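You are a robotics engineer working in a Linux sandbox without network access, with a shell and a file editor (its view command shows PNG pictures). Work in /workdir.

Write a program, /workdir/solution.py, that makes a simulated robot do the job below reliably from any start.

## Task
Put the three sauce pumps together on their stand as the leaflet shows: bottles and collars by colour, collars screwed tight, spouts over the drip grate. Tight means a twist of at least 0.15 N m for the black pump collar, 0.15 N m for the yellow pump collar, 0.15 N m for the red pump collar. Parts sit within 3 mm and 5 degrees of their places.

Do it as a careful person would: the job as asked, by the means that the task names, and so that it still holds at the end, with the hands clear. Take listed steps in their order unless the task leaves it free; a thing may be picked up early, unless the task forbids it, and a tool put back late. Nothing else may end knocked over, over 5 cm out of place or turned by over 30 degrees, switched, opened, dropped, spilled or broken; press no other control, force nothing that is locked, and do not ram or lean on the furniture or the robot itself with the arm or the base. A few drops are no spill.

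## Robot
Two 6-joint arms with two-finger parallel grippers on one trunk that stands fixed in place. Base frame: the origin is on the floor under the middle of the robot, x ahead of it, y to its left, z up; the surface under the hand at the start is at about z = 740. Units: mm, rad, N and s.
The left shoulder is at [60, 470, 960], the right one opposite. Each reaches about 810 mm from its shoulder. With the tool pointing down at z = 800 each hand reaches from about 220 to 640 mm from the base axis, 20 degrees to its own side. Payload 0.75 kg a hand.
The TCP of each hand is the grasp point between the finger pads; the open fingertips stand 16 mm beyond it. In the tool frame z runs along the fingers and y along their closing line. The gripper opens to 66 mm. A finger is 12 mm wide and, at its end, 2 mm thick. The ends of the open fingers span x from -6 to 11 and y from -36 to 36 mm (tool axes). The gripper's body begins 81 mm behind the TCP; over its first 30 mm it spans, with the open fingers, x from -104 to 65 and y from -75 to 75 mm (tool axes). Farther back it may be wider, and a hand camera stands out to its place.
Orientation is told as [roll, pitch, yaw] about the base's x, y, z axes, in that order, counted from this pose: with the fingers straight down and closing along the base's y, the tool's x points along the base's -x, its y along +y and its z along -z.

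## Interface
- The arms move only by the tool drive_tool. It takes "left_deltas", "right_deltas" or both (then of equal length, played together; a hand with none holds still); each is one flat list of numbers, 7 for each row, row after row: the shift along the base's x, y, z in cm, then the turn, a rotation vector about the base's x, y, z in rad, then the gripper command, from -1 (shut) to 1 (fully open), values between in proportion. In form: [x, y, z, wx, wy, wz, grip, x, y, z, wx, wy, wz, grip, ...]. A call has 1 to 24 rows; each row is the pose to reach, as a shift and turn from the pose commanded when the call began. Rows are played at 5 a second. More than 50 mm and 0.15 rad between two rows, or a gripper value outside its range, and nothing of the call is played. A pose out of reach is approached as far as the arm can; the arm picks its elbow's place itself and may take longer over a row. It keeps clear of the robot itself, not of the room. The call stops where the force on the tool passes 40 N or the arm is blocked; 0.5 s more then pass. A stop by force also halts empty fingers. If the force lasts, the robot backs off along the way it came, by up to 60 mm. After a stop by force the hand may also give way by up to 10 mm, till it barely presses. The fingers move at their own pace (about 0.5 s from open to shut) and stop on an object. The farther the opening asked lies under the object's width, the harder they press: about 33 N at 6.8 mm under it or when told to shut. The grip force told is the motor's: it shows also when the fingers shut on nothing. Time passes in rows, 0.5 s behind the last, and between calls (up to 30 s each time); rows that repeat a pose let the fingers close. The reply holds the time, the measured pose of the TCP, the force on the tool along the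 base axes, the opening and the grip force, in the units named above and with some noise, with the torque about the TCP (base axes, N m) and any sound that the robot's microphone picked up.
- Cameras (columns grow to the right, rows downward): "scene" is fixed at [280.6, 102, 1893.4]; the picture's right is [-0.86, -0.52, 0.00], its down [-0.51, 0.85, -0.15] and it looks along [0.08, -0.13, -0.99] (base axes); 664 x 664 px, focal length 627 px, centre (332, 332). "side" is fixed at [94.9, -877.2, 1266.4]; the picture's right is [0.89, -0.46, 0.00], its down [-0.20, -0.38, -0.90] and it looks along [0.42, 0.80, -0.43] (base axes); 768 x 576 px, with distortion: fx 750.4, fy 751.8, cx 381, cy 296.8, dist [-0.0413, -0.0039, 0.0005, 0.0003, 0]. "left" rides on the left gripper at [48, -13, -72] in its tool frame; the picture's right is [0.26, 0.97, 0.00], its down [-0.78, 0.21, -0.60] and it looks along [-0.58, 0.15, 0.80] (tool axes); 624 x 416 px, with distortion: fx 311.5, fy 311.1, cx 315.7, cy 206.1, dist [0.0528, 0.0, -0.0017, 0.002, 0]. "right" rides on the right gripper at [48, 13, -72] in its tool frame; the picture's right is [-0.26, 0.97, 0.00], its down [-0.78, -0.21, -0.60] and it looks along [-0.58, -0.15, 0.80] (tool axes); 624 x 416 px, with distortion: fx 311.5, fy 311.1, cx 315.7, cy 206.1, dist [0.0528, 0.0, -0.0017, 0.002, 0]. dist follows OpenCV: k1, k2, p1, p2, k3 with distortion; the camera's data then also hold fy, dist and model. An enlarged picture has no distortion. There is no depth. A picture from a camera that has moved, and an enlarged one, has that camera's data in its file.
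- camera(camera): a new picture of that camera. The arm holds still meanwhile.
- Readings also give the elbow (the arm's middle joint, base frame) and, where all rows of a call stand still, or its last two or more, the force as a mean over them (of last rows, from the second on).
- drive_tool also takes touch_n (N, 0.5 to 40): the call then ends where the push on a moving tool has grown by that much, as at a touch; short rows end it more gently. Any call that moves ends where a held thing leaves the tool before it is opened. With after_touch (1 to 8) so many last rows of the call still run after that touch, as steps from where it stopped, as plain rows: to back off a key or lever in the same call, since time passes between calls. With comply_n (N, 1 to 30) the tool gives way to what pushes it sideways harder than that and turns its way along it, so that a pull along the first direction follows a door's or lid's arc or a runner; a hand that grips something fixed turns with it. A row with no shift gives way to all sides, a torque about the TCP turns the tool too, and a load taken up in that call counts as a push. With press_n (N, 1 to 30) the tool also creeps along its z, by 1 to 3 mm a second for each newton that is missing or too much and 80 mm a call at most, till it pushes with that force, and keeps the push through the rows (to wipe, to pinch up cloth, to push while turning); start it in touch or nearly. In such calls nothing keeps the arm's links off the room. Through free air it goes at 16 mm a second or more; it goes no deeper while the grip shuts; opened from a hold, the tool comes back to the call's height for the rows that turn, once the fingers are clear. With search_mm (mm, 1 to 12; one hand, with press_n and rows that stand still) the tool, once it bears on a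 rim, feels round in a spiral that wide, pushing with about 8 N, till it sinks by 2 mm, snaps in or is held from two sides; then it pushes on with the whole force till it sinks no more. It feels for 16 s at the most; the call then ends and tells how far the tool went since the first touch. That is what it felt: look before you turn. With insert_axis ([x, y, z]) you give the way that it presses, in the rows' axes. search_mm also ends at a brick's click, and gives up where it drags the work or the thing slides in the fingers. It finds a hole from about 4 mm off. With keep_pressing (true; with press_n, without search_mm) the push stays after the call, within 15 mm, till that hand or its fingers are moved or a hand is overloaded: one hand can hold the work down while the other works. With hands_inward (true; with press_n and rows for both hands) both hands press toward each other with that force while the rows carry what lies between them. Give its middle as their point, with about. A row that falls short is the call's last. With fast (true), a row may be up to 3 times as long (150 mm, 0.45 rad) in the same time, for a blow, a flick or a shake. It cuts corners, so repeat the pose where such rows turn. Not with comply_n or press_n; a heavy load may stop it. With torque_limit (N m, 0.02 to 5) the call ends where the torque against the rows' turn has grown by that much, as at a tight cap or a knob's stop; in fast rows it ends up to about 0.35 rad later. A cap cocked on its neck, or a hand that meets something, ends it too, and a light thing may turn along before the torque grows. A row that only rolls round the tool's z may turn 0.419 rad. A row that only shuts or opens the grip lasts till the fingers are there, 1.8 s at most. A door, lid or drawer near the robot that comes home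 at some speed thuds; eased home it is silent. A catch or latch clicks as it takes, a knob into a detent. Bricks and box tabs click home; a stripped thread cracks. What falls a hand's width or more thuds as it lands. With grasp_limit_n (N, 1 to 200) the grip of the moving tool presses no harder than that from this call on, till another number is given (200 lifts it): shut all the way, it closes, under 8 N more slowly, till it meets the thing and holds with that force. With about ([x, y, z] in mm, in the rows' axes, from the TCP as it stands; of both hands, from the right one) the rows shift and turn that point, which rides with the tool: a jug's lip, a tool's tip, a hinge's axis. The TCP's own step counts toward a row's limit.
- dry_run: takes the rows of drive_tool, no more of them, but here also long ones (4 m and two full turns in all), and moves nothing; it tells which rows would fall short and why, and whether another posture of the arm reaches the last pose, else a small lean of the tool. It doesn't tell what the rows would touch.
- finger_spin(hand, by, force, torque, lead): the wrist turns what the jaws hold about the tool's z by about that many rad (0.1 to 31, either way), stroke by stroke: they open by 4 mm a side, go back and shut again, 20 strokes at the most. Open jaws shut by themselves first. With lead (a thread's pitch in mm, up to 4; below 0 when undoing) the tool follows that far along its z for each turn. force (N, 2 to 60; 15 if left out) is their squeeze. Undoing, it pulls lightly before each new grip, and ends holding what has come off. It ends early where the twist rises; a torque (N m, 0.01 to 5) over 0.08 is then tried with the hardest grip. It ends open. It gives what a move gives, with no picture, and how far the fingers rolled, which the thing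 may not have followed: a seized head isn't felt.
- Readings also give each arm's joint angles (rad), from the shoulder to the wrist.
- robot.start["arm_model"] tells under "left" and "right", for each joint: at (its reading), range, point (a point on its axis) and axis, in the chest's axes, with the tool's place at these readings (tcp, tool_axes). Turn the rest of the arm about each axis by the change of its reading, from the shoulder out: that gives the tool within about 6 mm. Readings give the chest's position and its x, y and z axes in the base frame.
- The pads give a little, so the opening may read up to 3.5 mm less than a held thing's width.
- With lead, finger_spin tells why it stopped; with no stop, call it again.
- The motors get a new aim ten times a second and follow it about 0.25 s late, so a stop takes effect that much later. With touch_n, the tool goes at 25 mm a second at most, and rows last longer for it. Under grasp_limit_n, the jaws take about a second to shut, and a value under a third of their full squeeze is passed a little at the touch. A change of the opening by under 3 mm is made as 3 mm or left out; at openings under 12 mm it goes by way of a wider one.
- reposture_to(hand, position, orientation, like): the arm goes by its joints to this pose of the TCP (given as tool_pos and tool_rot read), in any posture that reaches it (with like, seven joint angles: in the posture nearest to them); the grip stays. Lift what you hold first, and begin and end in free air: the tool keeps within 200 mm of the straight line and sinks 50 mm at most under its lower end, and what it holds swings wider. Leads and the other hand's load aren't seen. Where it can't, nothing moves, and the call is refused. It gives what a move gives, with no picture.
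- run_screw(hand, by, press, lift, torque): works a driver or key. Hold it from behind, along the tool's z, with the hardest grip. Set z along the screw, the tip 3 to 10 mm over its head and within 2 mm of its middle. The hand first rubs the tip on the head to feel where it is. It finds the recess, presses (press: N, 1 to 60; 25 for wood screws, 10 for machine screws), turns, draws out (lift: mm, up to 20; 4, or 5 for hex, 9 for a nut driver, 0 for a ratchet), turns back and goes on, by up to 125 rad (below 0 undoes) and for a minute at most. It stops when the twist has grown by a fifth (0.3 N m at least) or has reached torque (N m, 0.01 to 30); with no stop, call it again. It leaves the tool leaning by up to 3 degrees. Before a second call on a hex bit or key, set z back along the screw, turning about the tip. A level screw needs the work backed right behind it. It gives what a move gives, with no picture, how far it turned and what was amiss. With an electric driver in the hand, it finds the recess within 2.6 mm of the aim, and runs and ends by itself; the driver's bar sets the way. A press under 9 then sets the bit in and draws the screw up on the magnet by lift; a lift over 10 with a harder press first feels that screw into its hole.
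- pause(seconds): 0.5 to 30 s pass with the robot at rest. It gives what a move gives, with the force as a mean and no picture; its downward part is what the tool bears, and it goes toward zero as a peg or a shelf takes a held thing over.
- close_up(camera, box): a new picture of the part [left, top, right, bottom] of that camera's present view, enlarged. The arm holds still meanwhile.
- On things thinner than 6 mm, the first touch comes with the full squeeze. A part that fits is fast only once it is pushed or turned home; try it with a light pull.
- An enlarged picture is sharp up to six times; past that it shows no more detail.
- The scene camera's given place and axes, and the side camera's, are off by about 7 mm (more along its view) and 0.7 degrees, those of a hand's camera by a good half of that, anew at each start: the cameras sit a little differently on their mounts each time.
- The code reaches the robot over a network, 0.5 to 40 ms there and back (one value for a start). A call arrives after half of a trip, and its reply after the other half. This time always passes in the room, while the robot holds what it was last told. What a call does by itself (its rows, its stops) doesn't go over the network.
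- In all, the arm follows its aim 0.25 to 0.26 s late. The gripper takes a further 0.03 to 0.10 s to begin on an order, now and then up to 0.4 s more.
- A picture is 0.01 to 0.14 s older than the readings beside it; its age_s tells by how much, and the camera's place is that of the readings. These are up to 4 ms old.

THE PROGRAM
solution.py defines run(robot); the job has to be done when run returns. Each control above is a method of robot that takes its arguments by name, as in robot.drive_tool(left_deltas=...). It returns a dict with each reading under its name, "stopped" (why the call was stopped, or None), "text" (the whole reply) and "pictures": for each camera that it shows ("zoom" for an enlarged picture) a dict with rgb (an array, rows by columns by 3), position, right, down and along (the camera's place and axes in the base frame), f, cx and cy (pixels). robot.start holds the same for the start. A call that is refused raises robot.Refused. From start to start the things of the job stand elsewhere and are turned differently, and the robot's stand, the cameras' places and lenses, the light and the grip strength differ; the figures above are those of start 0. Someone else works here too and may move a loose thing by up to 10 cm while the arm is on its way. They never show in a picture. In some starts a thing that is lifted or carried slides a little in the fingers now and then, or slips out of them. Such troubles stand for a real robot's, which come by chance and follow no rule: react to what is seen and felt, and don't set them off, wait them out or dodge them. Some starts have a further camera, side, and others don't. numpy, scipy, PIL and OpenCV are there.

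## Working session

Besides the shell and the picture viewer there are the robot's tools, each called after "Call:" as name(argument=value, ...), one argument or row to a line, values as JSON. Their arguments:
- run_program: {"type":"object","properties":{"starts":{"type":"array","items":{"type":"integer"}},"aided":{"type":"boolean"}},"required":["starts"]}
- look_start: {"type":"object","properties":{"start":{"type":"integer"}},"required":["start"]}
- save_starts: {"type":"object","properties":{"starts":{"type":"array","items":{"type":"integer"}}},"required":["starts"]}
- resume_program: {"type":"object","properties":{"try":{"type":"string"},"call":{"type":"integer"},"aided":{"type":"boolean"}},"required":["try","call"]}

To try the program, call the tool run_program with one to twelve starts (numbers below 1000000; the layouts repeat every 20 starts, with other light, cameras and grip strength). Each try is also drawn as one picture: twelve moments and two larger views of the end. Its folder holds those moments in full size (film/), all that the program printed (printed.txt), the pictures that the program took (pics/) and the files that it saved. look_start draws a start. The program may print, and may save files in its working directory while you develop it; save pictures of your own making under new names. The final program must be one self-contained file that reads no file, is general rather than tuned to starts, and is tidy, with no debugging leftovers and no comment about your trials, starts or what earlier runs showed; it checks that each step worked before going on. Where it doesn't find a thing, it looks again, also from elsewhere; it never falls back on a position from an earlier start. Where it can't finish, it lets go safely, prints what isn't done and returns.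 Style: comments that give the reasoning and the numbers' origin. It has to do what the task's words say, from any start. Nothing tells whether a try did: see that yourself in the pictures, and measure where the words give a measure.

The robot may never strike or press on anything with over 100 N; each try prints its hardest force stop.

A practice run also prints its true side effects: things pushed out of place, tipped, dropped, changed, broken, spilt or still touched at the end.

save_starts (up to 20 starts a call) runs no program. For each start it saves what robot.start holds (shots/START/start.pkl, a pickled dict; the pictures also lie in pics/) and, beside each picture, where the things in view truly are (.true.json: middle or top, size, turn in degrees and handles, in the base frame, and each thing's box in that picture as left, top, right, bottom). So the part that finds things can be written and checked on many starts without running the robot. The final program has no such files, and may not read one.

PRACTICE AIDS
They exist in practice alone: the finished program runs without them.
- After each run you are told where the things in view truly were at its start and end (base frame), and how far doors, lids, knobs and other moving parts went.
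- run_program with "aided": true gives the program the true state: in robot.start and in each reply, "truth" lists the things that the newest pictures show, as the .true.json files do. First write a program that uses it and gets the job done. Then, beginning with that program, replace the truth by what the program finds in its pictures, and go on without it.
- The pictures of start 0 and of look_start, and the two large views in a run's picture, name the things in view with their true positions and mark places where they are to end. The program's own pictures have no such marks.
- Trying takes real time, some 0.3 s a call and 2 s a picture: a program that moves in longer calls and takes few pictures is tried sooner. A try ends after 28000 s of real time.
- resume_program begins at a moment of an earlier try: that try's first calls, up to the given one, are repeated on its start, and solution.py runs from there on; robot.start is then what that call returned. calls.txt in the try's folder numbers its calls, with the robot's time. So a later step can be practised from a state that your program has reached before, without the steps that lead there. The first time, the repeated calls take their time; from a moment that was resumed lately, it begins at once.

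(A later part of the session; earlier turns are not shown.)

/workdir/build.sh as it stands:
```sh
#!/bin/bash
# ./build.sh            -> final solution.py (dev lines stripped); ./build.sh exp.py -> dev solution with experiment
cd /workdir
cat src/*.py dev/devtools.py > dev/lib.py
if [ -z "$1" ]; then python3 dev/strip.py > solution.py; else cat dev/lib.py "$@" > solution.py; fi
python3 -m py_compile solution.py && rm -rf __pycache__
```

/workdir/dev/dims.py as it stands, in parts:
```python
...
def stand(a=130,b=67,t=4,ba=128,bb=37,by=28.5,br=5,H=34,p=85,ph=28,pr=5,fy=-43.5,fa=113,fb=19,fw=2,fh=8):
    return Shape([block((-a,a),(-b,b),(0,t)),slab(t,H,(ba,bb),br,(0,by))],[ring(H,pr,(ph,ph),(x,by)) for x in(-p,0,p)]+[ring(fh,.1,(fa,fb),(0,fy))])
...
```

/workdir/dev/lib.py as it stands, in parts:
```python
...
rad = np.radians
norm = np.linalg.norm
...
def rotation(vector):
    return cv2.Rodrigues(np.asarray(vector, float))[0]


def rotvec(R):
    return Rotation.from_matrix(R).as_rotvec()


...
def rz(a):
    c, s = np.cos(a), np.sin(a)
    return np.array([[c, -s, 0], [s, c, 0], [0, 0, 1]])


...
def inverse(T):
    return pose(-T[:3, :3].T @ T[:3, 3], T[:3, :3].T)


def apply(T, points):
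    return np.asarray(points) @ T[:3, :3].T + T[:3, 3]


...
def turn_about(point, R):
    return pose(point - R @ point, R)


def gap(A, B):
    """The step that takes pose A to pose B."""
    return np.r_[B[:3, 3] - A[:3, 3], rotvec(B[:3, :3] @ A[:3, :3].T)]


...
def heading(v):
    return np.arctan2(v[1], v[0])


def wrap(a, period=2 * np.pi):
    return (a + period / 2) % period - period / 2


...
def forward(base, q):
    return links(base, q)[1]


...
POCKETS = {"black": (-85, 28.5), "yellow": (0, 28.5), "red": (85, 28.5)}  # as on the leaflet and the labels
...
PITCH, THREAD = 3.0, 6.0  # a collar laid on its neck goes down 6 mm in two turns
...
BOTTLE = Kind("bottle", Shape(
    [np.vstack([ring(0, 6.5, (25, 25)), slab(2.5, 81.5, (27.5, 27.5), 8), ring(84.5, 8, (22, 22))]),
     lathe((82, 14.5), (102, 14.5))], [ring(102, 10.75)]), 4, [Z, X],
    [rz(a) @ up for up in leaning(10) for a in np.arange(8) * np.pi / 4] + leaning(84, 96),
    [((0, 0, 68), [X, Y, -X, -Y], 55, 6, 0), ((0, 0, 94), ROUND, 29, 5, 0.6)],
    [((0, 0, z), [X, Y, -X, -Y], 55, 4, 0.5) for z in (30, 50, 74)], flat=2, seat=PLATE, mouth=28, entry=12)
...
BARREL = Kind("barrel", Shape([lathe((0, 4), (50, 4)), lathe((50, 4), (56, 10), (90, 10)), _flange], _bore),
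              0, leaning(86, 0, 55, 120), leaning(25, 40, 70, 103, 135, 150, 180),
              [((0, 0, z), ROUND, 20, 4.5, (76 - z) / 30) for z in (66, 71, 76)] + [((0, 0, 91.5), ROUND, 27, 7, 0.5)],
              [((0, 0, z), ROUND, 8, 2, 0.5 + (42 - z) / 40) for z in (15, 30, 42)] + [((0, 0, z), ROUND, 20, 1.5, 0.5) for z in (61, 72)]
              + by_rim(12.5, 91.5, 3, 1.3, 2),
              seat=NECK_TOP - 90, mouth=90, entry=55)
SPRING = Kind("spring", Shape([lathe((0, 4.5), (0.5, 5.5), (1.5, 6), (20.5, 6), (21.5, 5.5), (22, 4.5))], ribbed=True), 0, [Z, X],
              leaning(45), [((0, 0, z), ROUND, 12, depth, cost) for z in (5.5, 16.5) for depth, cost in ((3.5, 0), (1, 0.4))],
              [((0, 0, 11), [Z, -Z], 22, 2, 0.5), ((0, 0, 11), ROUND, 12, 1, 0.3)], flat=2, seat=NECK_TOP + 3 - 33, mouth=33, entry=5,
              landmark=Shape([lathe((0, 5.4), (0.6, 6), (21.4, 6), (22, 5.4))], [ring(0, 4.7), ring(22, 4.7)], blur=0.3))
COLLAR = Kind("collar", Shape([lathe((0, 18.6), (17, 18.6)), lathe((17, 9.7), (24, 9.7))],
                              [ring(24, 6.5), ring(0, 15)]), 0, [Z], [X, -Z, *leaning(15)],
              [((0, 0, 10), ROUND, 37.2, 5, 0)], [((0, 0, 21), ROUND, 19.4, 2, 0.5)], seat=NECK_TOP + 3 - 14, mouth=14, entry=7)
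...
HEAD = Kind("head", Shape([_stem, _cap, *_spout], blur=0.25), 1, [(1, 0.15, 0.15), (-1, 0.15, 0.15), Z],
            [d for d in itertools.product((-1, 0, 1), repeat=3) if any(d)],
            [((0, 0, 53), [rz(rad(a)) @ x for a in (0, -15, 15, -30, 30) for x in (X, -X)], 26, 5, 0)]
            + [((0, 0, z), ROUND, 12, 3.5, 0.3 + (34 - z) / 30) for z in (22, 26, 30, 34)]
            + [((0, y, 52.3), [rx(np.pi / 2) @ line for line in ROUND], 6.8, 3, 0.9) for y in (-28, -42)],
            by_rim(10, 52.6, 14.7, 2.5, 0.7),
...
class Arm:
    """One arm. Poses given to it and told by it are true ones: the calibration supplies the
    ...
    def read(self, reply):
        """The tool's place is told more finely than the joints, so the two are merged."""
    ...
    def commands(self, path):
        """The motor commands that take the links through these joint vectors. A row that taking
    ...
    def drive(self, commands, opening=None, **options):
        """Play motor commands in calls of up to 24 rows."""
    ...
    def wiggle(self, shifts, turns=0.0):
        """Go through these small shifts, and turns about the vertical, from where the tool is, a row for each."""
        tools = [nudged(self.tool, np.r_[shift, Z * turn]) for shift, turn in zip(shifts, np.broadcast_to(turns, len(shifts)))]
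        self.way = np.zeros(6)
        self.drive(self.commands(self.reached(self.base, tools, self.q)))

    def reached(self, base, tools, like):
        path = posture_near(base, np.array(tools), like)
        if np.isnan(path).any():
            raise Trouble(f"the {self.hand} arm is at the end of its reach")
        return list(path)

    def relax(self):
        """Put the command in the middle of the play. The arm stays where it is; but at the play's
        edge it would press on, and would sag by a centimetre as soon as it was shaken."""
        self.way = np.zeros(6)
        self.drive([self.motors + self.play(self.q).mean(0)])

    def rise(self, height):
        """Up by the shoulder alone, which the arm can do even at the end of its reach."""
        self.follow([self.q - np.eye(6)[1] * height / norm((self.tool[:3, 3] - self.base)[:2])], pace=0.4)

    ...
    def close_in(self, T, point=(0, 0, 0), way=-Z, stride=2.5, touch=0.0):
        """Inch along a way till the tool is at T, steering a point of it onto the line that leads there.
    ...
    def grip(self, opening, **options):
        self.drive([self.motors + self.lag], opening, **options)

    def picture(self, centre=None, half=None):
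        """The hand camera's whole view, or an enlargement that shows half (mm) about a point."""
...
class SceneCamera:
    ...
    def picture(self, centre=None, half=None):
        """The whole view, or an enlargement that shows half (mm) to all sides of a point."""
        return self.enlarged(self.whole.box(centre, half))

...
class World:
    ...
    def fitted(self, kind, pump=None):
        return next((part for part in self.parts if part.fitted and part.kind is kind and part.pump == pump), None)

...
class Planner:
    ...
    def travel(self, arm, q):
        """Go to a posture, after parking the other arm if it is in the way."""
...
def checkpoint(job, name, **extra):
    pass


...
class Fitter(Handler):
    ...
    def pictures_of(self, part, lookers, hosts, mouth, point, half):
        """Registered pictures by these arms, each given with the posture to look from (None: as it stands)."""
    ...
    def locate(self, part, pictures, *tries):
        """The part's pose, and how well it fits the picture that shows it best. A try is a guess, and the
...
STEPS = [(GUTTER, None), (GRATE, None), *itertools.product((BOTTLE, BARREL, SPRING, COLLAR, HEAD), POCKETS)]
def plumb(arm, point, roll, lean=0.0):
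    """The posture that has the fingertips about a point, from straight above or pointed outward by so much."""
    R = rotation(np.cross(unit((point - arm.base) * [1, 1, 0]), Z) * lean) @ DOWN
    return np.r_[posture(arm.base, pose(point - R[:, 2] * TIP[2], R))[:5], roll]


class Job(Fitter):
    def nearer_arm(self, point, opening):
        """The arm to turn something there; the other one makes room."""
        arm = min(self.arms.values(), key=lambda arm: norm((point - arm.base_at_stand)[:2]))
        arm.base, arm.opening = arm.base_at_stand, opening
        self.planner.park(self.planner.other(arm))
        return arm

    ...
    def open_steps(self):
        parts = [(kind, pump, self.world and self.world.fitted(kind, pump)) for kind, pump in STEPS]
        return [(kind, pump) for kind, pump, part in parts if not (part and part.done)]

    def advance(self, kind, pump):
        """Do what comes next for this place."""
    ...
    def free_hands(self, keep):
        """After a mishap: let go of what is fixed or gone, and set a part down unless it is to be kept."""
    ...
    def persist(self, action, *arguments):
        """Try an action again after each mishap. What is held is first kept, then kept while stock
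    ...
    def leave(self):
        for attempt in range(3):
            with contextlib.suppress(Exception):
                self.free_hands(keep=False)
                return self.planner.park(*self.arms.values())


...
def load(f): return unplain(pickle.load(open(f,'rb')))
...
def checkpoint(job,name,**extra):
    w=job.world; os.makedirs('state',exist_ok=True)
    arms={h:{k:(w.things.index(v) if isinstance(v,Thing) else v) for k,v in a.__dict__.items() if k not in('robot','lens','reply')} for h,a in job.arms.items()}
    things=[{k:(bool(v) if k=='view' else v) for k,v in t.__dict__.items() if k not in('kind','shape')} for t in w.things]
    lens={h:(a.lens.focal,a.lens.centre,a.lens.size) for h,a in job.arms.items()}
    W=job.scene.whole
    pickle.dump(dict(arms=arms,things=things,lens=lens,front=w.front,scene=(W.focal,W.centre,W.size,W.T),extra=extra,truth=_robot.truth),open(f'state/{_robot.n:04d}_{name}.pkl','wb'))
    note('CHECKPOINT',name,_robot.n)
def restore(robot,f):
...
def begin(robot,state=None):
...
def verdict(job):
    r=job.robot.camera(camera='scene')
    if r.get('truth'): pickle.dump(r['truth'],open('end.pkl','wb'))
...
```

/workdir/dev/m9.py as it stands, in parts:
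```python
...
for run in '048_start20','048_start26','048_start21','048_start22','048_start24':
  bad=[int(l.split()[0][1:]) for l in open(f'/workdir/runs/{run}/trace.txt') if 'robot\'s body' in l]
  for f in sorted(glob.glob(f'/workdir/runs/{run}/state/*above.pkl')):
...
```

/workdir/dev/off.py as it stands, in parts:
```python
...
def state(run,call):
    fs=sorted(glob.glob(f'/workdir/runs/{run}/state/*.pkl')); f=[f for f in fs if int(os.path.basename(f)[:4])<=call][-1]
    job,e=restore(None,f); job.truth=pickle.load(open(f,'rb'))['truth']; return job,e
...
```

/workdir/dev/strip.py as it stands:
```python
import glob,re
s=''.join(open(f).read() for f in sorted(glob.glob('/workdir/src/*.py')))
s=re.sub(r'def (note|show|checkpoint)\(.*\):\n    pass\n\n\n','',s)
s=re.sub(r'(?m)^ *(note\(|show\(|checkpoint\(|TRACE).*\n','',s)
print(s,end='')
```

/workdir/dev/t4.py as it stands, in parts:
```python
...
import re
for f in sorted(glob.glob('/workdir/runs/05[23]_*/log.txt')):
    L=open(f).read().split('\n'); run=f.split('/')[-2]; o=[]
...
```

```bash
cd /workdir; cat > dev/b2.py <<'E'
from off import *
import re,sys
for run in sorted(glob.glob('/workdir/runs/05[34]_*')):
    st=sorted(glob.glob(run+'/state/*'))
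    out=[]
    k=[i for i,s in enumerate(st) if 'barrel-' in s]
    if not k: continue
    job,_=restore(None,st[k[0]]); w=job.world
    bar=[p for p in w.parts if p.kind is BARREL and p.fitted][0]
    for s in st[k[0]:]:
        t=pickle.load(open(s,'rb'))['truth']
        near=lambda key:[i for i in t if key in i['name'] and norm(np.subtract(i['centre'],bar.middle)[:2])<25]
        a,b=near('barrel'),near('bottle')
        out.append('%s:%s/%s'%(os.path.basename(s)[5:8],'%d'%((a[0]['yaw']-b[0]['yaw'])%360) if a and b else '-', '%d'%b[0]['tilt'] if b else ''))
        if 'head-' in s: break
    print(run[-12:],' '.join(out))
t=pickle.load(open(st[-1],'rb'))['truth']
for i in t: print(i)
E
cd dev; python3 b2.py | cut -c1-260
```

```text
053_start101 bar:6/0 abo:6/0 in.:6/0 bar:6/0 abo:6/0 in.:6/0 bar:6/0 abo:6/0 in.:7/0 spr:7/0 abo:7/0 in.:7/0 abo:7/0 in.:7/0
053_start103 bar:245/0 abo:245/0 in.:245/0 bar:245/0 abo:245/0 in.:245/0 bar:245/0 abo:245/0 abo:245/0 in.:242/0 spr:246/0 abo:246/0 abo:246/0 in.:246/0 spr:246/0 abo:246/0 in.:246/0 abo:246/0 in.:246/0 spr:246/0 abo:246/0 in.:246/1 col:246/0 abo:246/0 abo:247
053_start104 bar:356/0 abo:356/0 in.:356/0 bar:356/0 abo:356/0 in.:356/0 bar:356/0 abo:356/0 in.:356/0 spr:352/0 abo:352/0 in.:352/0 spr:352/0 abo:352/0 in.:352/0 spr:352/0 abo:352/0 in.:355/0 col:357/0 abo:357/0 in.:357/0 col:357/0 abo:357/0 in.:357/0 col:357
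053_start105 bar:176/0 abo:176/0 in.:176/0 bar:176/0 abo:176/0 in.:176/0 bar:176/0 abo:176/0 in.:175/0 spr:176/0 abo:176/0 in.:176/0 spr:176/0 abo:176/0 in.:176/0 spr:176/0 abo:176/0 in.:177/0 col:177/0 abo:177/0 in.:177/0 col:177/0 abo:177/0 in.:177/0 col:177
053_start106 bar:149/0 abo:149/0 in.:149/0 bar:149/0 abo:149/0 in.:149/0 bar:149/0 abo:149/0 in.:149/0 spr:149/0 abo:149/0 abo:149/0 in.:149/0 spr:149/0 abo:149/0 in.:149/0 spr:149/0 abo:149/0 in.:150/0 col:150/0 abo:150/0 in.:150/0 col:150/0 abo:150/0 in.:150
053_start108 bar:268/0 abo:268/0 in.:268/0 bar:268/0 abo:268/0 in.:268/0 bar:268/0 abo:268/0 in.:269/0 spr:269/0 abo:269/0 in.:269/0 spr:269/0 abo:269/0 in.:269/0 spr:269/0 abo:269/0 in.:269/0 col:268/0 abo:268/0 in.:268/0 col:268/0 abo:268/0 in.:268/0 col:268
053_start111 bar:237/0 abo:237/0 in.:237/0 bar:237/0 abo:237/0 in.:237/0 bar:237/0 abo:237/0 in.:237/0 spr:235/0 abo:235/0 in.:235/0 spr:235/0 abo:235/0 in.:235/0 spr:235/0 abo:235/0 in.:235/1 col:234/0 abo:234/0 in.:234/0 col:234/0 abo:234/0 in.:234/0 col:234
053_start112 bar:294/0 abo:294/0 in.:294/0 bar:294/0 abo:294/0 in.:294/0 bar:294/0 abo:294/0 in.:295/0 abo:294/0 in.:294/0 abo:295/0 abo:295/0 abo:295/0 abo:295/0 abo:296/0 abo:296/0
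053_start114 bar:25/0 abo:25/0 in.:25/0 bar:25/0 abo:25/0 in.:25/0 bar:25/0 abo:25/0 in.:25/0 spr:25/0 abo:25/0 in.:25/0 spr:25/0 abo:25/0 abo:25/0 abo:25/0 in.:25/0 spr:25/0 abo:25/0 in.:26/0 col:27/0 abo:27/0 in.:27/0 col:27/0 abo:27/0 in.:27/0 col:27/0 abo:
053_start115 bar:35/0 abo:35/0 in.:35/0 bar:35/0 abo:35/0 in.:35/0 bar:35/0 abo:35/0 in.:35/0 spr:35/0 abo:35/0 in.:35/0 abo:35/0 in.:35/0
054_start120 bar:291/0 abo:291/0 in.:293/0 spr:296/0 abo:296/0 in.:295/0 col:295/0 abo:295/0 in.:294/1 hea:295/0
054_start121 bar:162/0 abo:162/0 in.:157/0 spr:156/0 abo:156/0 in.:157/0 col:157/0 abo:157/0 in.:157/0 hea:157/0
054_start124 bar:1/0 abo:1/0 in.:1/0 spr:1/0 abo:1/0 in.:0/0 col:359/0 abo:359/0 in.:359/2 hea:359/0
054_start126 bar:89/0 abo:89/0 in.:91/0 spr:90/0 abo:90/0 in.:85/1 col:85/0 abo:85/0 in.:85/1 hea:85/0
054_start127 bar:21/0 abo:21/0 in.:22/0 spr:25/0 abo:25/0 in.:28/1 col:30/0 abo:30/0 in.:30/0 hea:29/0
054_start131 bar:67/0 abo:67/0 in.:66/0 spr:65/0 abo:65/0 in.:63/2 col:60/0 abo:60/0 in.:60/0 hea:60/0
054_start132 bar:93/0 abo:93/0 in.:94/0 spr:94/0 abo:94/0 in.:94/0 col:94/0 abo:94/0 in.:95/0 hea:94/0
054_start133 bar:31/0 abo:31/0 in.:31/0 spr:30/0 abo:30/0 in.:29/1 col:29/0 abo:29/0 in.:29/0 hea:29/0
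054_start134 bar:62/0 abo:62/0 in.:61/1 spr:61/0 abo:61/0 in.:61/0 col:61/0 abo:61/0 in.:62/0 hea:62/0
054_start136 bar:186/0 abo:186/0 in.:186/0 spr:186/0 abo:186/0 in.:188/1 col:188/0 abo:188/0 in.:188/0 hea:188/0
054_start138 bar:8/0 abo:8/0 in.:8/0 spr:7/0 abo:7/0 in.:2/1 col:3/0 abo:3/0 in.:3/1 hea:2/0
054_start139 bar:180/0 abo:180/0 in.:180/0 spr:180/0 abo:180/0 in.:180/0 col:182/0 abo:182/0 in.:183/1 hea:182/0
{'name': 'sauce stand', 'centre': [419.0, 148.0, 757.0], 'size': [260.0, 134.0, 34.0], 'yaw': -35.0, 'tilt': 0, 'foot_top_z': [740.0, 774.0]}
{'name': 'black sauce bottle', 'centre': [654.0, 431.0, 795.0], 'size': [55.0, 55.0, 102.0], 'yaw': 56.0, 'tilt': 8, 'foot_top_z': [739.0, 851.0]}
{'name': 'pump barrel', 'centre': [505.0, 123.0, 804.0], 'size': [27.0, 27.0, 93.0], 'yaw': 147.0, 'tilt': 0, 'foot_top_z': [758.0, 851.0]}
{'name': 'pump spring', 'centre': [389.0, -15.0, 751.0], 'size': [12.0, 12.0, 22.0], 'yaw': -7.0, 'tilt': 0, 'foot_top_z': [740.0, 762.0]}
{'name': 'pump head', 'centre': [487.0, -61.0, 755.0], 'size': [26.0, 85.0, 60.0], 'yaw': -145.0, 'tilt': 81, 'foot_top_z': [732.0, 777.0]}
{'name': 'yellow sauce bottle', 'centre': [563.0, 357.0, 799.0], 'size': [55.0, 55.0, 102.0], 'yaw': -87.0, 'tilt': 0, 'foot_top_z': [748.0, 850.0]}
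{'name': 'pump barrel', 'centre': [638.0, -111.0, 752.0], 'size': [27.0, 27.0, 93.0], 'yaw': 133.0, 'tilt': 90, 'foot_top_z': [734.0, 770.0]}
{'name': 'pump spring', 'centre': [505.0, 122.0, 829.0], 'size': [12.0, 12.0, 22.0], 'yaw': -138.0, 'tilt': 1, 'foot_top_z': [818.0, 840.0]}
{'name': 'pump head', 'centre': [412.0, -49.0, 753.0], 'size': [26.0, 85.0, 60.0], 'yaw': -178.0, 'tilt': 92, 'foot_top_z': [738.0, 769.0]}
{'name': 'red sauce bottle', 'centre': [506.0, 123.0, 797.0], 'size': [55.0, 55.0, 102.0], 'yaw': -35.0, 'tilt': 0, 'foot_top_z': [746.0, 848.0]}
{'name': 'pump barrel', 'centre': [636.0, -36.0, 749.0], 'size': [27.0, 27.0, 93.0], 'yaw': -12.0, 'tilt': 84, 'foot_top_z': [728.0, 770.0]}
{'name': 'pump spring', 'centre': [292.0, -265.0, 751.0], 'size': [12.0, 12.0, 22.0], 'yaw': -171.0, 'tilt': 0, 'foot_top_z': [740.0, 762.0]}
{'name': 'pump head', 'centre': [488.0, 99.0, 869.0], 'size': [26.0, 85.0, 60.0], 'yaw': -34.0, 'tilt': 2, 'foot_top_z': [838.0, 901.0]}
{'name': 'drip gutter', 'centre': [395.0, 111.0, 754.0], 'size': [222.0, 36.0, 17.0], 'yaw': -35.0, 'tilt': 0, 'foot_top_z': [746.0, 763.0]}
{'name': 'drip grate', 'centre': [395.0, 110.0, 767.0], 'size': [214.0, 28.0, 21.0], 'yaw': -35.0, 'tilt': 0, 'foot_top_z': [757.0, 778.0]}
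{'name': 'black pump collar', 'centre': [478.0, 353.0, 760.0], 'size': [38.0, 38.0, 24.0], 'yaw': -87.0, 'tilt': 0, 'foot_top_z': [748.0, 772.0]}
```

```bash
cd /workdir; cat > dev/b3.py <<'E'
from off import *
for run in sorted(glob.glob('/workdir/runs/05[234]_*')):
    st=sorted(glob.glob(run+'/state/*'))
    rows={}
    for s in st:
        t=pickle.load(open(s,'rb'))['truth']
        if not t: continue
        S=[i for i in t if i['name']=='sauce stand']
        for c in t:
            if 'collar' in c['name'] and 847<c['centre'][2]<851:
                near=lambda key:[i for i in t if key in i['name'] and norm(np.subtract(i['centre'],c['centre'])[:2])<40]
                a,b,h=near('barrel'),near('bottle'),[i for i in near('head') if i['centre'][2]<871 and i['centre'][2]>860]
                if a and b and S and b[0]['tilt']==0:
                    R=rz(-rad(S[0]['yaw']))
                    rows.setdefault(c['name'][:3],[]).append([*(R@np.subtract(c['centre'],b[0]['centre']))[:2],*(R@np.subtract(a[0]['centre'],b[0]['centre']))[:2],c['tilt'],a[0]['tilt'],h[0]['tilt'] if h else np.nan,c['centre'][2]])
    for k,v in rows.items():
        v=np.array(v,float); print(run[-12:],k,len(v),'collar',v[:,:2].mean(0),'barrel',v[:,2:4].mean(0),'tilts',v[:,4:6].mean(0),'head',v[:,6][~np.isnan(v[:,6])].astype(int),v[-1,7])
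E
cd dev; python3 b3.py | cut -c1-200
```

```text
/052_start82 bla 3 collar [0. 0.] barrel [0. 0.] tilts [0. 0.] head [] 849.0
/052_start89 bla 16 collar [0. 0.] barrel [-0.01 -0.5 ] tilts [0. 0.] head [3 3 4 4 4 4 4 4] 849.0
/052_start96 bla 15 collar [0. 0.] barrel [ 0.07 -0.13] tilts [0. 0.] head [4 4 4 4 4 4 4] 849.0
053_start103 bla 18 collar [0.11 0.  ] barrel [0.3  0.74] tilts [0. 0.] head [6 6 6 6] 849.0
053_start104 bla 16 collar [0. 0.] barrel [1.   0.09] tilts [0. 0.] head [4 4 6 6 6 6 6 6] 849.0
053_start105 bla 16 collar [0. 0.] barrel [ 0.53 -0.46] tilts [0. 0.] head [2 2 3 4 4 4 4] 849.0
053_start106 bla 16 collar [0. 0.] barrel [-0.96  0.29] tilts [0. 0.] head [5 5 5 5 5 5 5 5] 849.0
053_start108 bla 16 collar [0. 0.] barrel [0.06 0.  ] tilts [0. 0.] head [6 6 6 6 6 6 6] 849.0
053_start111 bla 16 collar [0. 0.] barrel [ 0.03 -1.  ] tilts [0. 0.] head [0 1 1 2 2 2 3 3] 849.0
053_start114 bla 18 collar [0. 0.] barrel [-0.4  -0.19] tilts [0. 0.] head [4 4 4 4 4 4 4 4] 849.0
054_start120 bla 3 collar [0. 0.] barrel [ 0.33 -0.  ] tilts [0. 0.] head [4] 849.0
054_start124 bla 3 collar [0. 0.] barrel [0.33 0.02] tilts [0. 0.] head [4] 849.0
054_start133 bla 4 collar [0.   0.25] barrel [1.  0.5] tilts [0. 0.] head [1 5] 849.0
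054_start134 bla 4 collar [0. 0.] barrel [ 0.41 -0.91] tilts [0. 0.] head [0 3] 849.0
```

```bash
cd /workdir; cat > dev/b4.py <<'E'
from off import *
for run in sorted(glob.glob('/workdir/runs/05[234]_*')):
    st=sorted(glob.glob(run+'/state/*'))
    t=pickle.load(open(st[-1],'rb'))['truth']
    print(run[-12:],[(c['name'][:3],c['centre'][2],c['tilt'],c['foot_top_z']) for c in t if 'collar' in c['name'] and c['centre'][2]>800])
E
cd dev; python3 b4.py | cut -c1-200; cd ..; cat runs/054_start121/printed.txt | tail -30 | cut -c1-300; ls runs/054_start121
```

```text
/052_start82 [('bla', 937.0, 20, [919.0, 955.0])]
/052_start89 [('bla', 849.0, 0, [837.0, 861.0])]
/052_start90 [('bla', 893.0, 2, [880.0, 906.0])]
/052_start93 []
/052_start96 [('bla', 849.0, 0, [837.0, 861.0])]
/052_start98 []
053_start100 []
053_start101 []
053_start103 [('bla', 849.0, 0, [837.0, 861.0])]
053_start104 [('bla', 849.0, 0, [837.0, 861.0])]
053_start105 [('bla', 849.0, 0, [837.0, 861.0])]
053_start106 [('bla', 849.0, 0, [837.0, 861.0])]
053_start107 []
053_start108 [('bla', 849.0, 0, [837.0, 861.0])]
053_start111 [('bla', 849.0, 0, [837.0, 861.0])]
053_start112 []
053_start114 [('bla', 849.0, 0, [837.0, 861.0])]
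053_start115 []
054_start120 [('bla', 849.0, 0, [837.0, 861.0])]
054_start121 []
054_start124 [('bla', 849.0, 0, [837.0, 861.0])]
054_start126 []
054_start127 []
054_start131 []
054_start132 []
054_start133 [('bla', 849.0, 0, [837.0, 861.0])]
054_start134 [('bla', 849.0, 0, [837.0, 861.0])]
054_start136 []
054_start138 []
054_start139 []
fit_part: the gutter is not where it was seen
calls.txt
end.pkl
film
film.png
log.txt
pics
printed.txt
show
solution.py
state
trace.txt
```

```bash
cd /workdir; cat > dev/b5.py <<'E'
from off import *
import re
for run in sorted(glob.glob('/workdir/runs/05[23]_*')):
    st=sorted(glob.glob(run+'/state/*')); rows={}
    T={int(m.group(1)):float(m.group(2)) for m in re.finditer(r'(?m)^#(\d+) t([\d.]+)',open(run+'/trace.txt').read())}
    for s in st:
        t=pickle.load(open(s,'rb'))['truth']
        if not t: continue
        for b in t:
            if 'bottle' in b['name'] and b['centre'][2]==797:
                h=[i for i in t if 'head' in i['name'] and norm(np.subtract(i['centre'],b['centre'])[:2])<40 and 860<i['centre'][2]<871]
                n=int(os.path.basename(s)[:4])
                if h: rows.setdefault(b['name'][:3],[]).append('%s@%d:%d'%(os.path.basename(s)[5:-4][:6],T[n],h[0]['tilt']))
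    for k,v in rows.items(): print(run[-3:],k,' '.join(v))
E
cd dev; python3 b5.py | cut -c1-200; cd ..; grep -a -h "check head spout" runs/053_*/log.txt | wc -l
```

```text
t89 bla head-b@1769:3 above@1799:3 in@1825:4 head-y@1868:4 above@1896:4 in@1917:4 head-r@1987:4 head-b@2010:4
t89 yel head-y@1868:3 above@1896:3 in@1917:4 head-r@1987:4 head-b@2010:4
t89 red in@1917:0 head-r@1987:5 head-b@2010:5
t96 bla in@2115:1 head-b@2150:4 above@2187:4 in@2351:4 head-y@2403:4 above@2450:4 in@2477:4 head-r@2546:4
t96 yel head-y@2403:3 above@2450:3 in@2477:3 head-r@2546:3
t96 red in@2477:0 head-r@2546:3
103 bla head-b@5202:6 above@5362:6 above@6304:6 in@6319:6
104 bla head-b@2903:4 above@2954:4 in@2983:6 head-y@3082:6 above@3252:6 in@3335:6 head-r@3404:6 head-y@3434:6
104 yel head-y@3082:4 above@3252:4 in@3335:5 head-r@3404:5 head-y@3434:5
104 red head-r@3404:4 head-y@3434:4
105 bla head-b@1699:2 above@1734:2 in@1764:3 head-y@1811:4 above@1850:4 in@1878:4 head-r@1890:4
105 yel head-y@1811:2 above@1850:2 in@1878:2 head-r@1890:2
105 red in@1878:1 head-r@1890:6
106 bla head-b@1686:5 above@1735:5 in@1757:5 head-y@1798:5 above@1833:5 in@1893:5 head-r@1946:5 head-b@1974:5
106 yel in@1757:1 head-y@1798:6 above@1833:6 in@1893:6 head-r@1946:6 head-b@1974:6
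106 red head-r@1946:3 head-b@1974:3
108 bla head-b@1966:6 above@2042:6 in@2073:6 head-y@2118:6 above@2218:6 in@2245:6 head-r@2287:6
108 yel in@2073:0 head-y@2118:5 above@2218:5 in@2245:6 head-r@2287:6
108 red in@2245:1 head-r@2287:6
111 bla in@1852:0 head-b@1893:1 above@1936:1 in@1967:2 head-y@2004:2 above@2051:2 in@2124:3 head-r@2164:3
111 yel in@1967:1 head-y@2004:3 above@2051:3 in@2124:4 head-r@2164:4
111 red in@2124:1 head-r@2164:3
114 bla head-b@3988:4 above@4033:4 in@4198:4 head-y@4248:4 above@4278:4 in@4314:4 head-r@4353:4 head-b@4382:4
114 yel head-y@4248:6 above@4278:6 in@4314:6 head-r@4353:6 head-b@4382:6
114 red in@4314:1 head-r@4353:2 head-b@4382:2
75
```

```bash
cd /workdir; grep -n -B3 -A8 "if kind is COLLAR:" runs/053_start104/solution.py | cut -c1-170 | head -40; grep -n -A12 "def rub" runs/053_start104/solution.py | cut -c1-170; cat > dev/b6.py <<'E'
from off import *
import re
for run in sorted(glob.glob('/workdir/runs/05[234]_*')):
    L=open(run+'/log.txt').read().split('\n'); o=[]; cur=[]; incol=False
    for l in L:
        if 'sight' in l: incol='collar' in l
        if incol and '  down' in l:
            tr=re.findall(r'\(([-\d.]+), ([-\d.]+), ([-\d.]+), (-?\d+)\)',l)
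            cur.append('D'+l.split('down')[1].split()[0])
        if incol and '  rub' in l: cur.append('r'+l.split('rub')[1].split()[0])
        if 'CHECKPOINT collar-' in l: o.append(l.split('collar-')[1][:3]+':'+' '.join(cur)); cur=[]
    if o: print(run[-12:],' | '.join(o))
E
cd dev; python3 b6.py | cut -c1-220
```

```text
2401-            TRACE.clear()
2402-            left = lower(goal, stride=5 if kind is BARREL else 2, touch=kind.mouth - height + 2)
2403-            note("  down", round(left, 1), [(*(t[:3] + Z * (height - kind.mouth)).round(1).tolist(), round(float(t[-1]))) for t in TRACE])
2404:            if kind is COLLAR:
2405-                # On the neck's rim it has 6.5 mm left to go, on the thread 1.5.
2406-                for turn in 0, 0.5, -0.5, 0, 1, -1:
2407-                    if left > 4.6:
2408-                        self.rub(arm, rz(turn) @ -world.stand.T[:3, 1])
2409-                        left = lower(goal, stride=1.5, touch=10)
2410-                        note("  rub", round(left, 1), arm.pressing)
2411-                if left <= 4.6:
2412-                    break
--
2666-            if STEPS.index((kind, pump)) <= 2:  # the first bottle ends all drawing
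2667-                self.place_stand(final=kind is BOTTLE)
2668-            self.fetch(kind, pump)
2669:        elif kind is COLLAR:
2670-            self.screw(part)
2671-        else:
2672-            self.aim_spout(part)
2673-
2674-    def fit_part(self, kind, pump):
2675-        for _ in range(8):
2676-            if (kind, pump) not in self.open_steps():
2677-                return
2426:    def rub(self, arm, way):
2427-        """A collar goes over the barrel's flange easily, but mostly lands on the rim of the neck. It is pushed
2428-        one way, which centres it on the flange, and drops on the way back; the bottle's top gives by 4 mm each time.
2429-        That leaves the barrel at the front of its play, where it lets the head's stem lean least toward the spout."""
2430-        arm.relax()
2431-        arm.wiggle(np.outer([0, 2.5, 5, 7.5, 7.5, 5, 2.5, 0, -2, -4, -6, -6, -3, 0, 0], way) - 3 * Z)
2432-
2433-    def hook_in(self, arm, seat):
2434-        """A long part's place is seen well across it but poorly along it. So the end that the
2435-        camera sees goes in first, 4 mm short, and is slid against the end of the opening. A light
2436-        grip lets the part swivel when that end lands, so that it does not bend the wrist aside."""
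2437-        kind = arm.load.kind
2438-        ahead = -seat[:3, 0] * np.sign(seat[:3, 0] @ arm.tool[:3, 0])
/052_start82 bla:D6.3 r6.2 r0.4
/052_start89 bla:D9.8 r2.9 | yel:D9.7 r8.1 r1.5 | red:D6.6 r6.9 r6.5 r6.4 r6.3 r1.4
/052_start96 bla:D15.2 r7.2 r7.2 r6.6 r6.6 r6.9 r2.1 | yel:D8.7 r8.8 r3.2 r3.3 r3.6 r3.7 r3.2 | red:D7.8 r7.8 r7.6 r3.4 r3.4 r3.3 r2.7
053_start103 bla:D7.1 r3.2 | yel:D7.9 r7.7 r8.4 r10.3 r10.2 r10.5 r7.4 D7.7 r7.5 r8.3 r8.5 r8.0 r7.9 r7.9 D7.7 r8.0 r8.9 r7.9 r8.0 r8.0 r8.0 D8.0 r8.2 r8.5 r7.8 r7.7 r8.2 r7.7 D9.0 r7.6 r7.9 r7.8 r7.7 r7.7 r7.9 D7.6 r7.4
053_start104 bla:D10.5 r7.1 r2.4 | yel:D7.7 r3.3 | red:D9.3 r7.1 r4.8 r3.2
053_start105 bla:D9.9 r1.9 | yel:D10.6 r2.9 | red:D8.0 r2.3
053_start106 bla:D7.8 r2.7 | yel:D3.3 | red:D1.9
053_start108 bla:D0.9 | yel:D5.4 r1.4 | red:D10.0 r7.2 r1.9
053_start111 bla:D9.7 r6.7 r5.5 r1.6 | yel:D7.5 r2.5 | red:D2.1
053_start114 bla:D7.1 r2.2 | yel:D6.8 r1.9 | red:D5.9 r1.8
054_start120 bla:D5.6 r1.1
054_start121 red:D9.6 r6.9 r6.5 r1.4
054_start124 bla:D2.9
054_start126 red:D8.3 r2.2
054_start127 red:D8.9 r2.7
054_start131 red:D9.6 r3.3
054_start132 red:D6.8 r2.5
054_start133 bla:D2.1
054_start134 bla:D7.3 r1.7
054_start136 red:D9.0 r6.0 r1.4
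054_start138 red:D9.9 r6.9 r7.1 r2.4
054_start139 red:D8.9 r1.0
```

```bash
cd /workdir; cat dev/j2.py; ls runs/054_start133/state; ls runs/054_start124/state
```

```text
import glob
def run(robot):
    run_,call=open('/workdir/dev/resume.txt').read().split()[:2]
    f=sorted(glob.glob(f'/workdir/runs/{run_}/state/{int(call):04d}_*.pkl'))[0]
    job,e=begin(robot,f); A=job.arms; name=f.split('_')[-1][:-4]
    try:
        if name in('prepare',): job.persist(job.take_stock)
        if name in('prepare','stock'): job.persist(job.place_stand)
        for _ in range(2):
            for kind,pump in job.open_steps():
                job.persist(job.fit_part,kind,pump); checkpoint(job,f'{kind.name}-{pump}')
            job.persist(job.review)
            if not job.open_steps(): break
    except Trouble as t: note('GIVEUP',t)
    job.leave(); note('END',[(k.name,p) for k,p in job.open_steps()]); verdict(job)
0026_prepare.pkl
0046_take_stock.pkl
0097_above.pkl
0122_in.pkl
0129_gutter-None.pkl
0147_above.pkl
0172_in.pkl
0214_above.pkl
0243_in.pkl
0285_above.pkl
0311_in.pkl
0318_grate-None.pkl
0338_above.pkl
0382_in.pkl
0392_bottle-black.pkl
0411_above.pkl
0446_in.pkl
0452_barrel-black.pkl
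0471_above.pkl
0492_in.pkl
0501_spring-black.pkl
0518_above.pkl
0541_in.pkl
0601_collar-black.pkl
0624_above.pkl
0659_in.pkl
0704_head-black.pkl
0026_prepare.pkl
0048_take_stock.pkl
0099_above.pkl
0123_in.pkl
0130_gutter-None.pkl
0147_above.pkl
0169_in.pkl
0212_above.pkl
0238_in.pkl
0284_above.pkl
0309_in.pkl
0316_grate-None.pkl
0334_above.pkl
0362_in.pkl
0368_bottle-black.pkl
0391_above.pkl
0436_in.pkl
0441_barrel-black.pkl
0463_above.pkl
0485_in.pkl
0495_spring-black.pkl
0514_above.pkl
0534_in.pkl
0636_collar-black.pkl
0653_above.pkl
0689_in.pkl
0731_head-black.pkl
```

```bash
cd /workdir; cat > dev/j4.py <<'E'
_note2=note; CAP_CALLS=560
def note(*w):
    _note2(*w)
    if w and w[0]=='TROUBLE' and not isinstance(w[2],Trouble): raise KeyboardInterrupt
    if _robot and _robot.n>CAP_CALLS and w[0] not in('END','GIVEUP','X'): raise KeyboardInterrupt
def truth_now(job,arm,point):
    arm.picture(point,70)
    t=_robot.truth; R=job.world.stand.T[:3,:3].T
    near=lambda key:[i for i in t if key in i['name'] and norm(np.subtract(i['centre'],point)[:2])<45]
    a,b,h=near('barrel'),near('bottle'),near('head')
    return (np.round(R@np.subtract(a[0]['centre'],b[0]['centre']),1)[:2].tolist() if a and b else None, b and b[0]['tilt'], a and a[0]['yaw'], h and (h[0]['tilt'],h[0]['yaw']))
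def roll_for(arm,point,line,lean=0):
    return wrap(heading(forward(0,plumb(arm,point,0,lean))[:3,1])-heading(line),np.pi)
def snaps(job,pump):
    neck=job.world.seat(COLLAR,pump)[:3,3]; S=job.world.stand.T; collar=job.world.fitted(COLLAR,pump)
    arm=job.nearer_arm(neck,54)
    for axis in 0,1:
        roll=roll_for(arm,neck,S[:3,axis])
        job.planner.travel(arm,plumb(arm,neck+Z*(THREAD+27),roll))
        job.pictures_of(collar,[(arm,None)],job.hosts(COLLAR,pump),neck,neck,55)
        arm.close_in(forward(arm.base,plumb(arm,neck+Z*(THREAD+7),roll)),stride=3)
        note('X','snap0',truth_now(job,arm,neck)); home=arm.tool
        for sign in 1,-1,1,1,-1,-1,1,-1:
            arm.relax()
            arm.grip(0,grasp_limit_n=6)
            arm.wiggle(np.outer([2.5,5,5],sign*S[:3,1])+(home-arm.tool)[:3,3]); moved=S[:3,:3].T@(arm.tool-home)[:3,3]
            arm.grip(54,grasp_limit_n=200)
            arm.wiggle(np.outer([.5,1,1],(home-arm.tool)[:3,3]))
            note('X','snap',axis,sign,moved,truth_now(job,arm,neck))
        arm.rise(20)
def cap_job(job,head,how,amount):
    seat,hosts=job.world.seat(HEAD,head.pump),job.hosts(HEAD,head.pump); cap=apply(seat,Z*48); S=job.world.stand.T
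    arm=job.nearer_arm(cap,50)
    lean=np.clip((norm((cap-arm.base)[:2])-540)/200,0,0.17)
    roll=roll_for(arm,cap,S[:3,0],lean)
    job.planner.travel(arm,plumb(arm,cap+Z*22,roll,lean))
    def measure():
        T,score=job.locate(head,job.pictures_of(head,[(arm,None)],hosts,seat[:3,3],cap,70),(head.T,[1.2,1.2,3],3))
        return T,score,(round(score,2),apply(inverse(seat)@T,Z*53)-Z*53,np.degrees(rotvec((inverse(seat)@T)[:3,:3])))
    T,score,m=measure(); before=truth_now(job,arm,cap)
    high=(T-seat)[2,3]*(score>0.25)
    arm.close_in(forward(arm.base,plumb(arm,cap+Z*high,roll,lean)),stride=3)
    arm.grip(0,grasp_limit_n=6); w=arm.width; t0=arm.tool
    if how=='shift': arm.wiggle(np.outer([.5,1,1],amount*S[:3,1]))
    else:
        tools=[turn_about(apply(seat,Z*21),rotation(-S[:3,0]*rad(amount)*k))@t0 for k in (.33,.66,1,1)]
        arm.way=np.zeros(6); arm.drive(arm.commands(arm.reached(arm.base,tools,arm.q)))
    g=gap(t0,arm.tool); held=truth_now(job,arm,cap)
    arm.grip(50,grasp_limit_n=200); arm.rise(25)
    note('X','cap',how,amount,w,'moved',S[:3,:3].T@g[:3],np.degrees(S[:3,:3].T@g[3:]),'saw',*m,'before',before[-1],'held',held[1],held[-1],'after',truth_now(job,arm,cap)[-1])
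    return arm,cap
_grip=Arm.grip
def run(robot):
    global CAP_CALLS
    job,_=begin(robot)
    try:
        for action in job.prepare,job.take_stock: job.persist(action); checkpoint(job,action.__name__)
        pump=max(POCKETS,key=lambda p:job.world.seat(BOTTLE,p)[0,3])
        STEPS[:]=[(k,pump) for k in (BOTTLE,BARREL,SPRING,COLLAR,HEAD)]
        for kind,p in STEPS[:3]:
            job.planner.detours=0; job.persist(job.fit_part,kind,p); checkpoint(job,f'{kind.name}-{p}')
        def lay():
            while not job.world.fitted(COLLAR,pump): job.advance(COLLAR,pump)
        job.persist(lay); checkpoint(job,'laid'); CAP_CALLS=800
        try: snaps(job,pump)
        except Trouble as t: note('X','failed',t); job.free_hands(False)
        _stroke=job.stroke
        def stroke(arm):
            tight=_stroke(arm)
            if not tight: arm.wiggle(np.outer([2.5,5,5],job.world.stand.T[:3,1]))
            return tight
        job.stroke=stroke
        for kind,p in STEPS[3:]:
            job.planner.detours=0; job.persist(job.fit_part,kind,p); checkpoint(job,f'{kind.name}-{p}')
        head=job.world.fitted(HEAD,pump); CAP_CALLS=900
        for how,amount in ('shift',8),('pitch',5),('shift',8),('shift',2.5),('shift',8),('pitch',7),('pitch',3):
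            try: arm,cap=cap_job(job,head,how,amount)
            except Trouble as t: note('X','failed',t); job.free_hands(False)
        for k in range(4):
            _robot.pause(seconds=30); note('X','wait',truth_now(job,arm,cap))
    except (Trouble,KeyboardInterrupt) as t: _note2('GIVEUP',t)
    CAP_CALLS=1e9
    job.leave(); note('END',[(k.name,p) for k,p in job.open_steps()]); verdict(job)
E
./build.sh dev/j4.py
```

```text
(no output)
```

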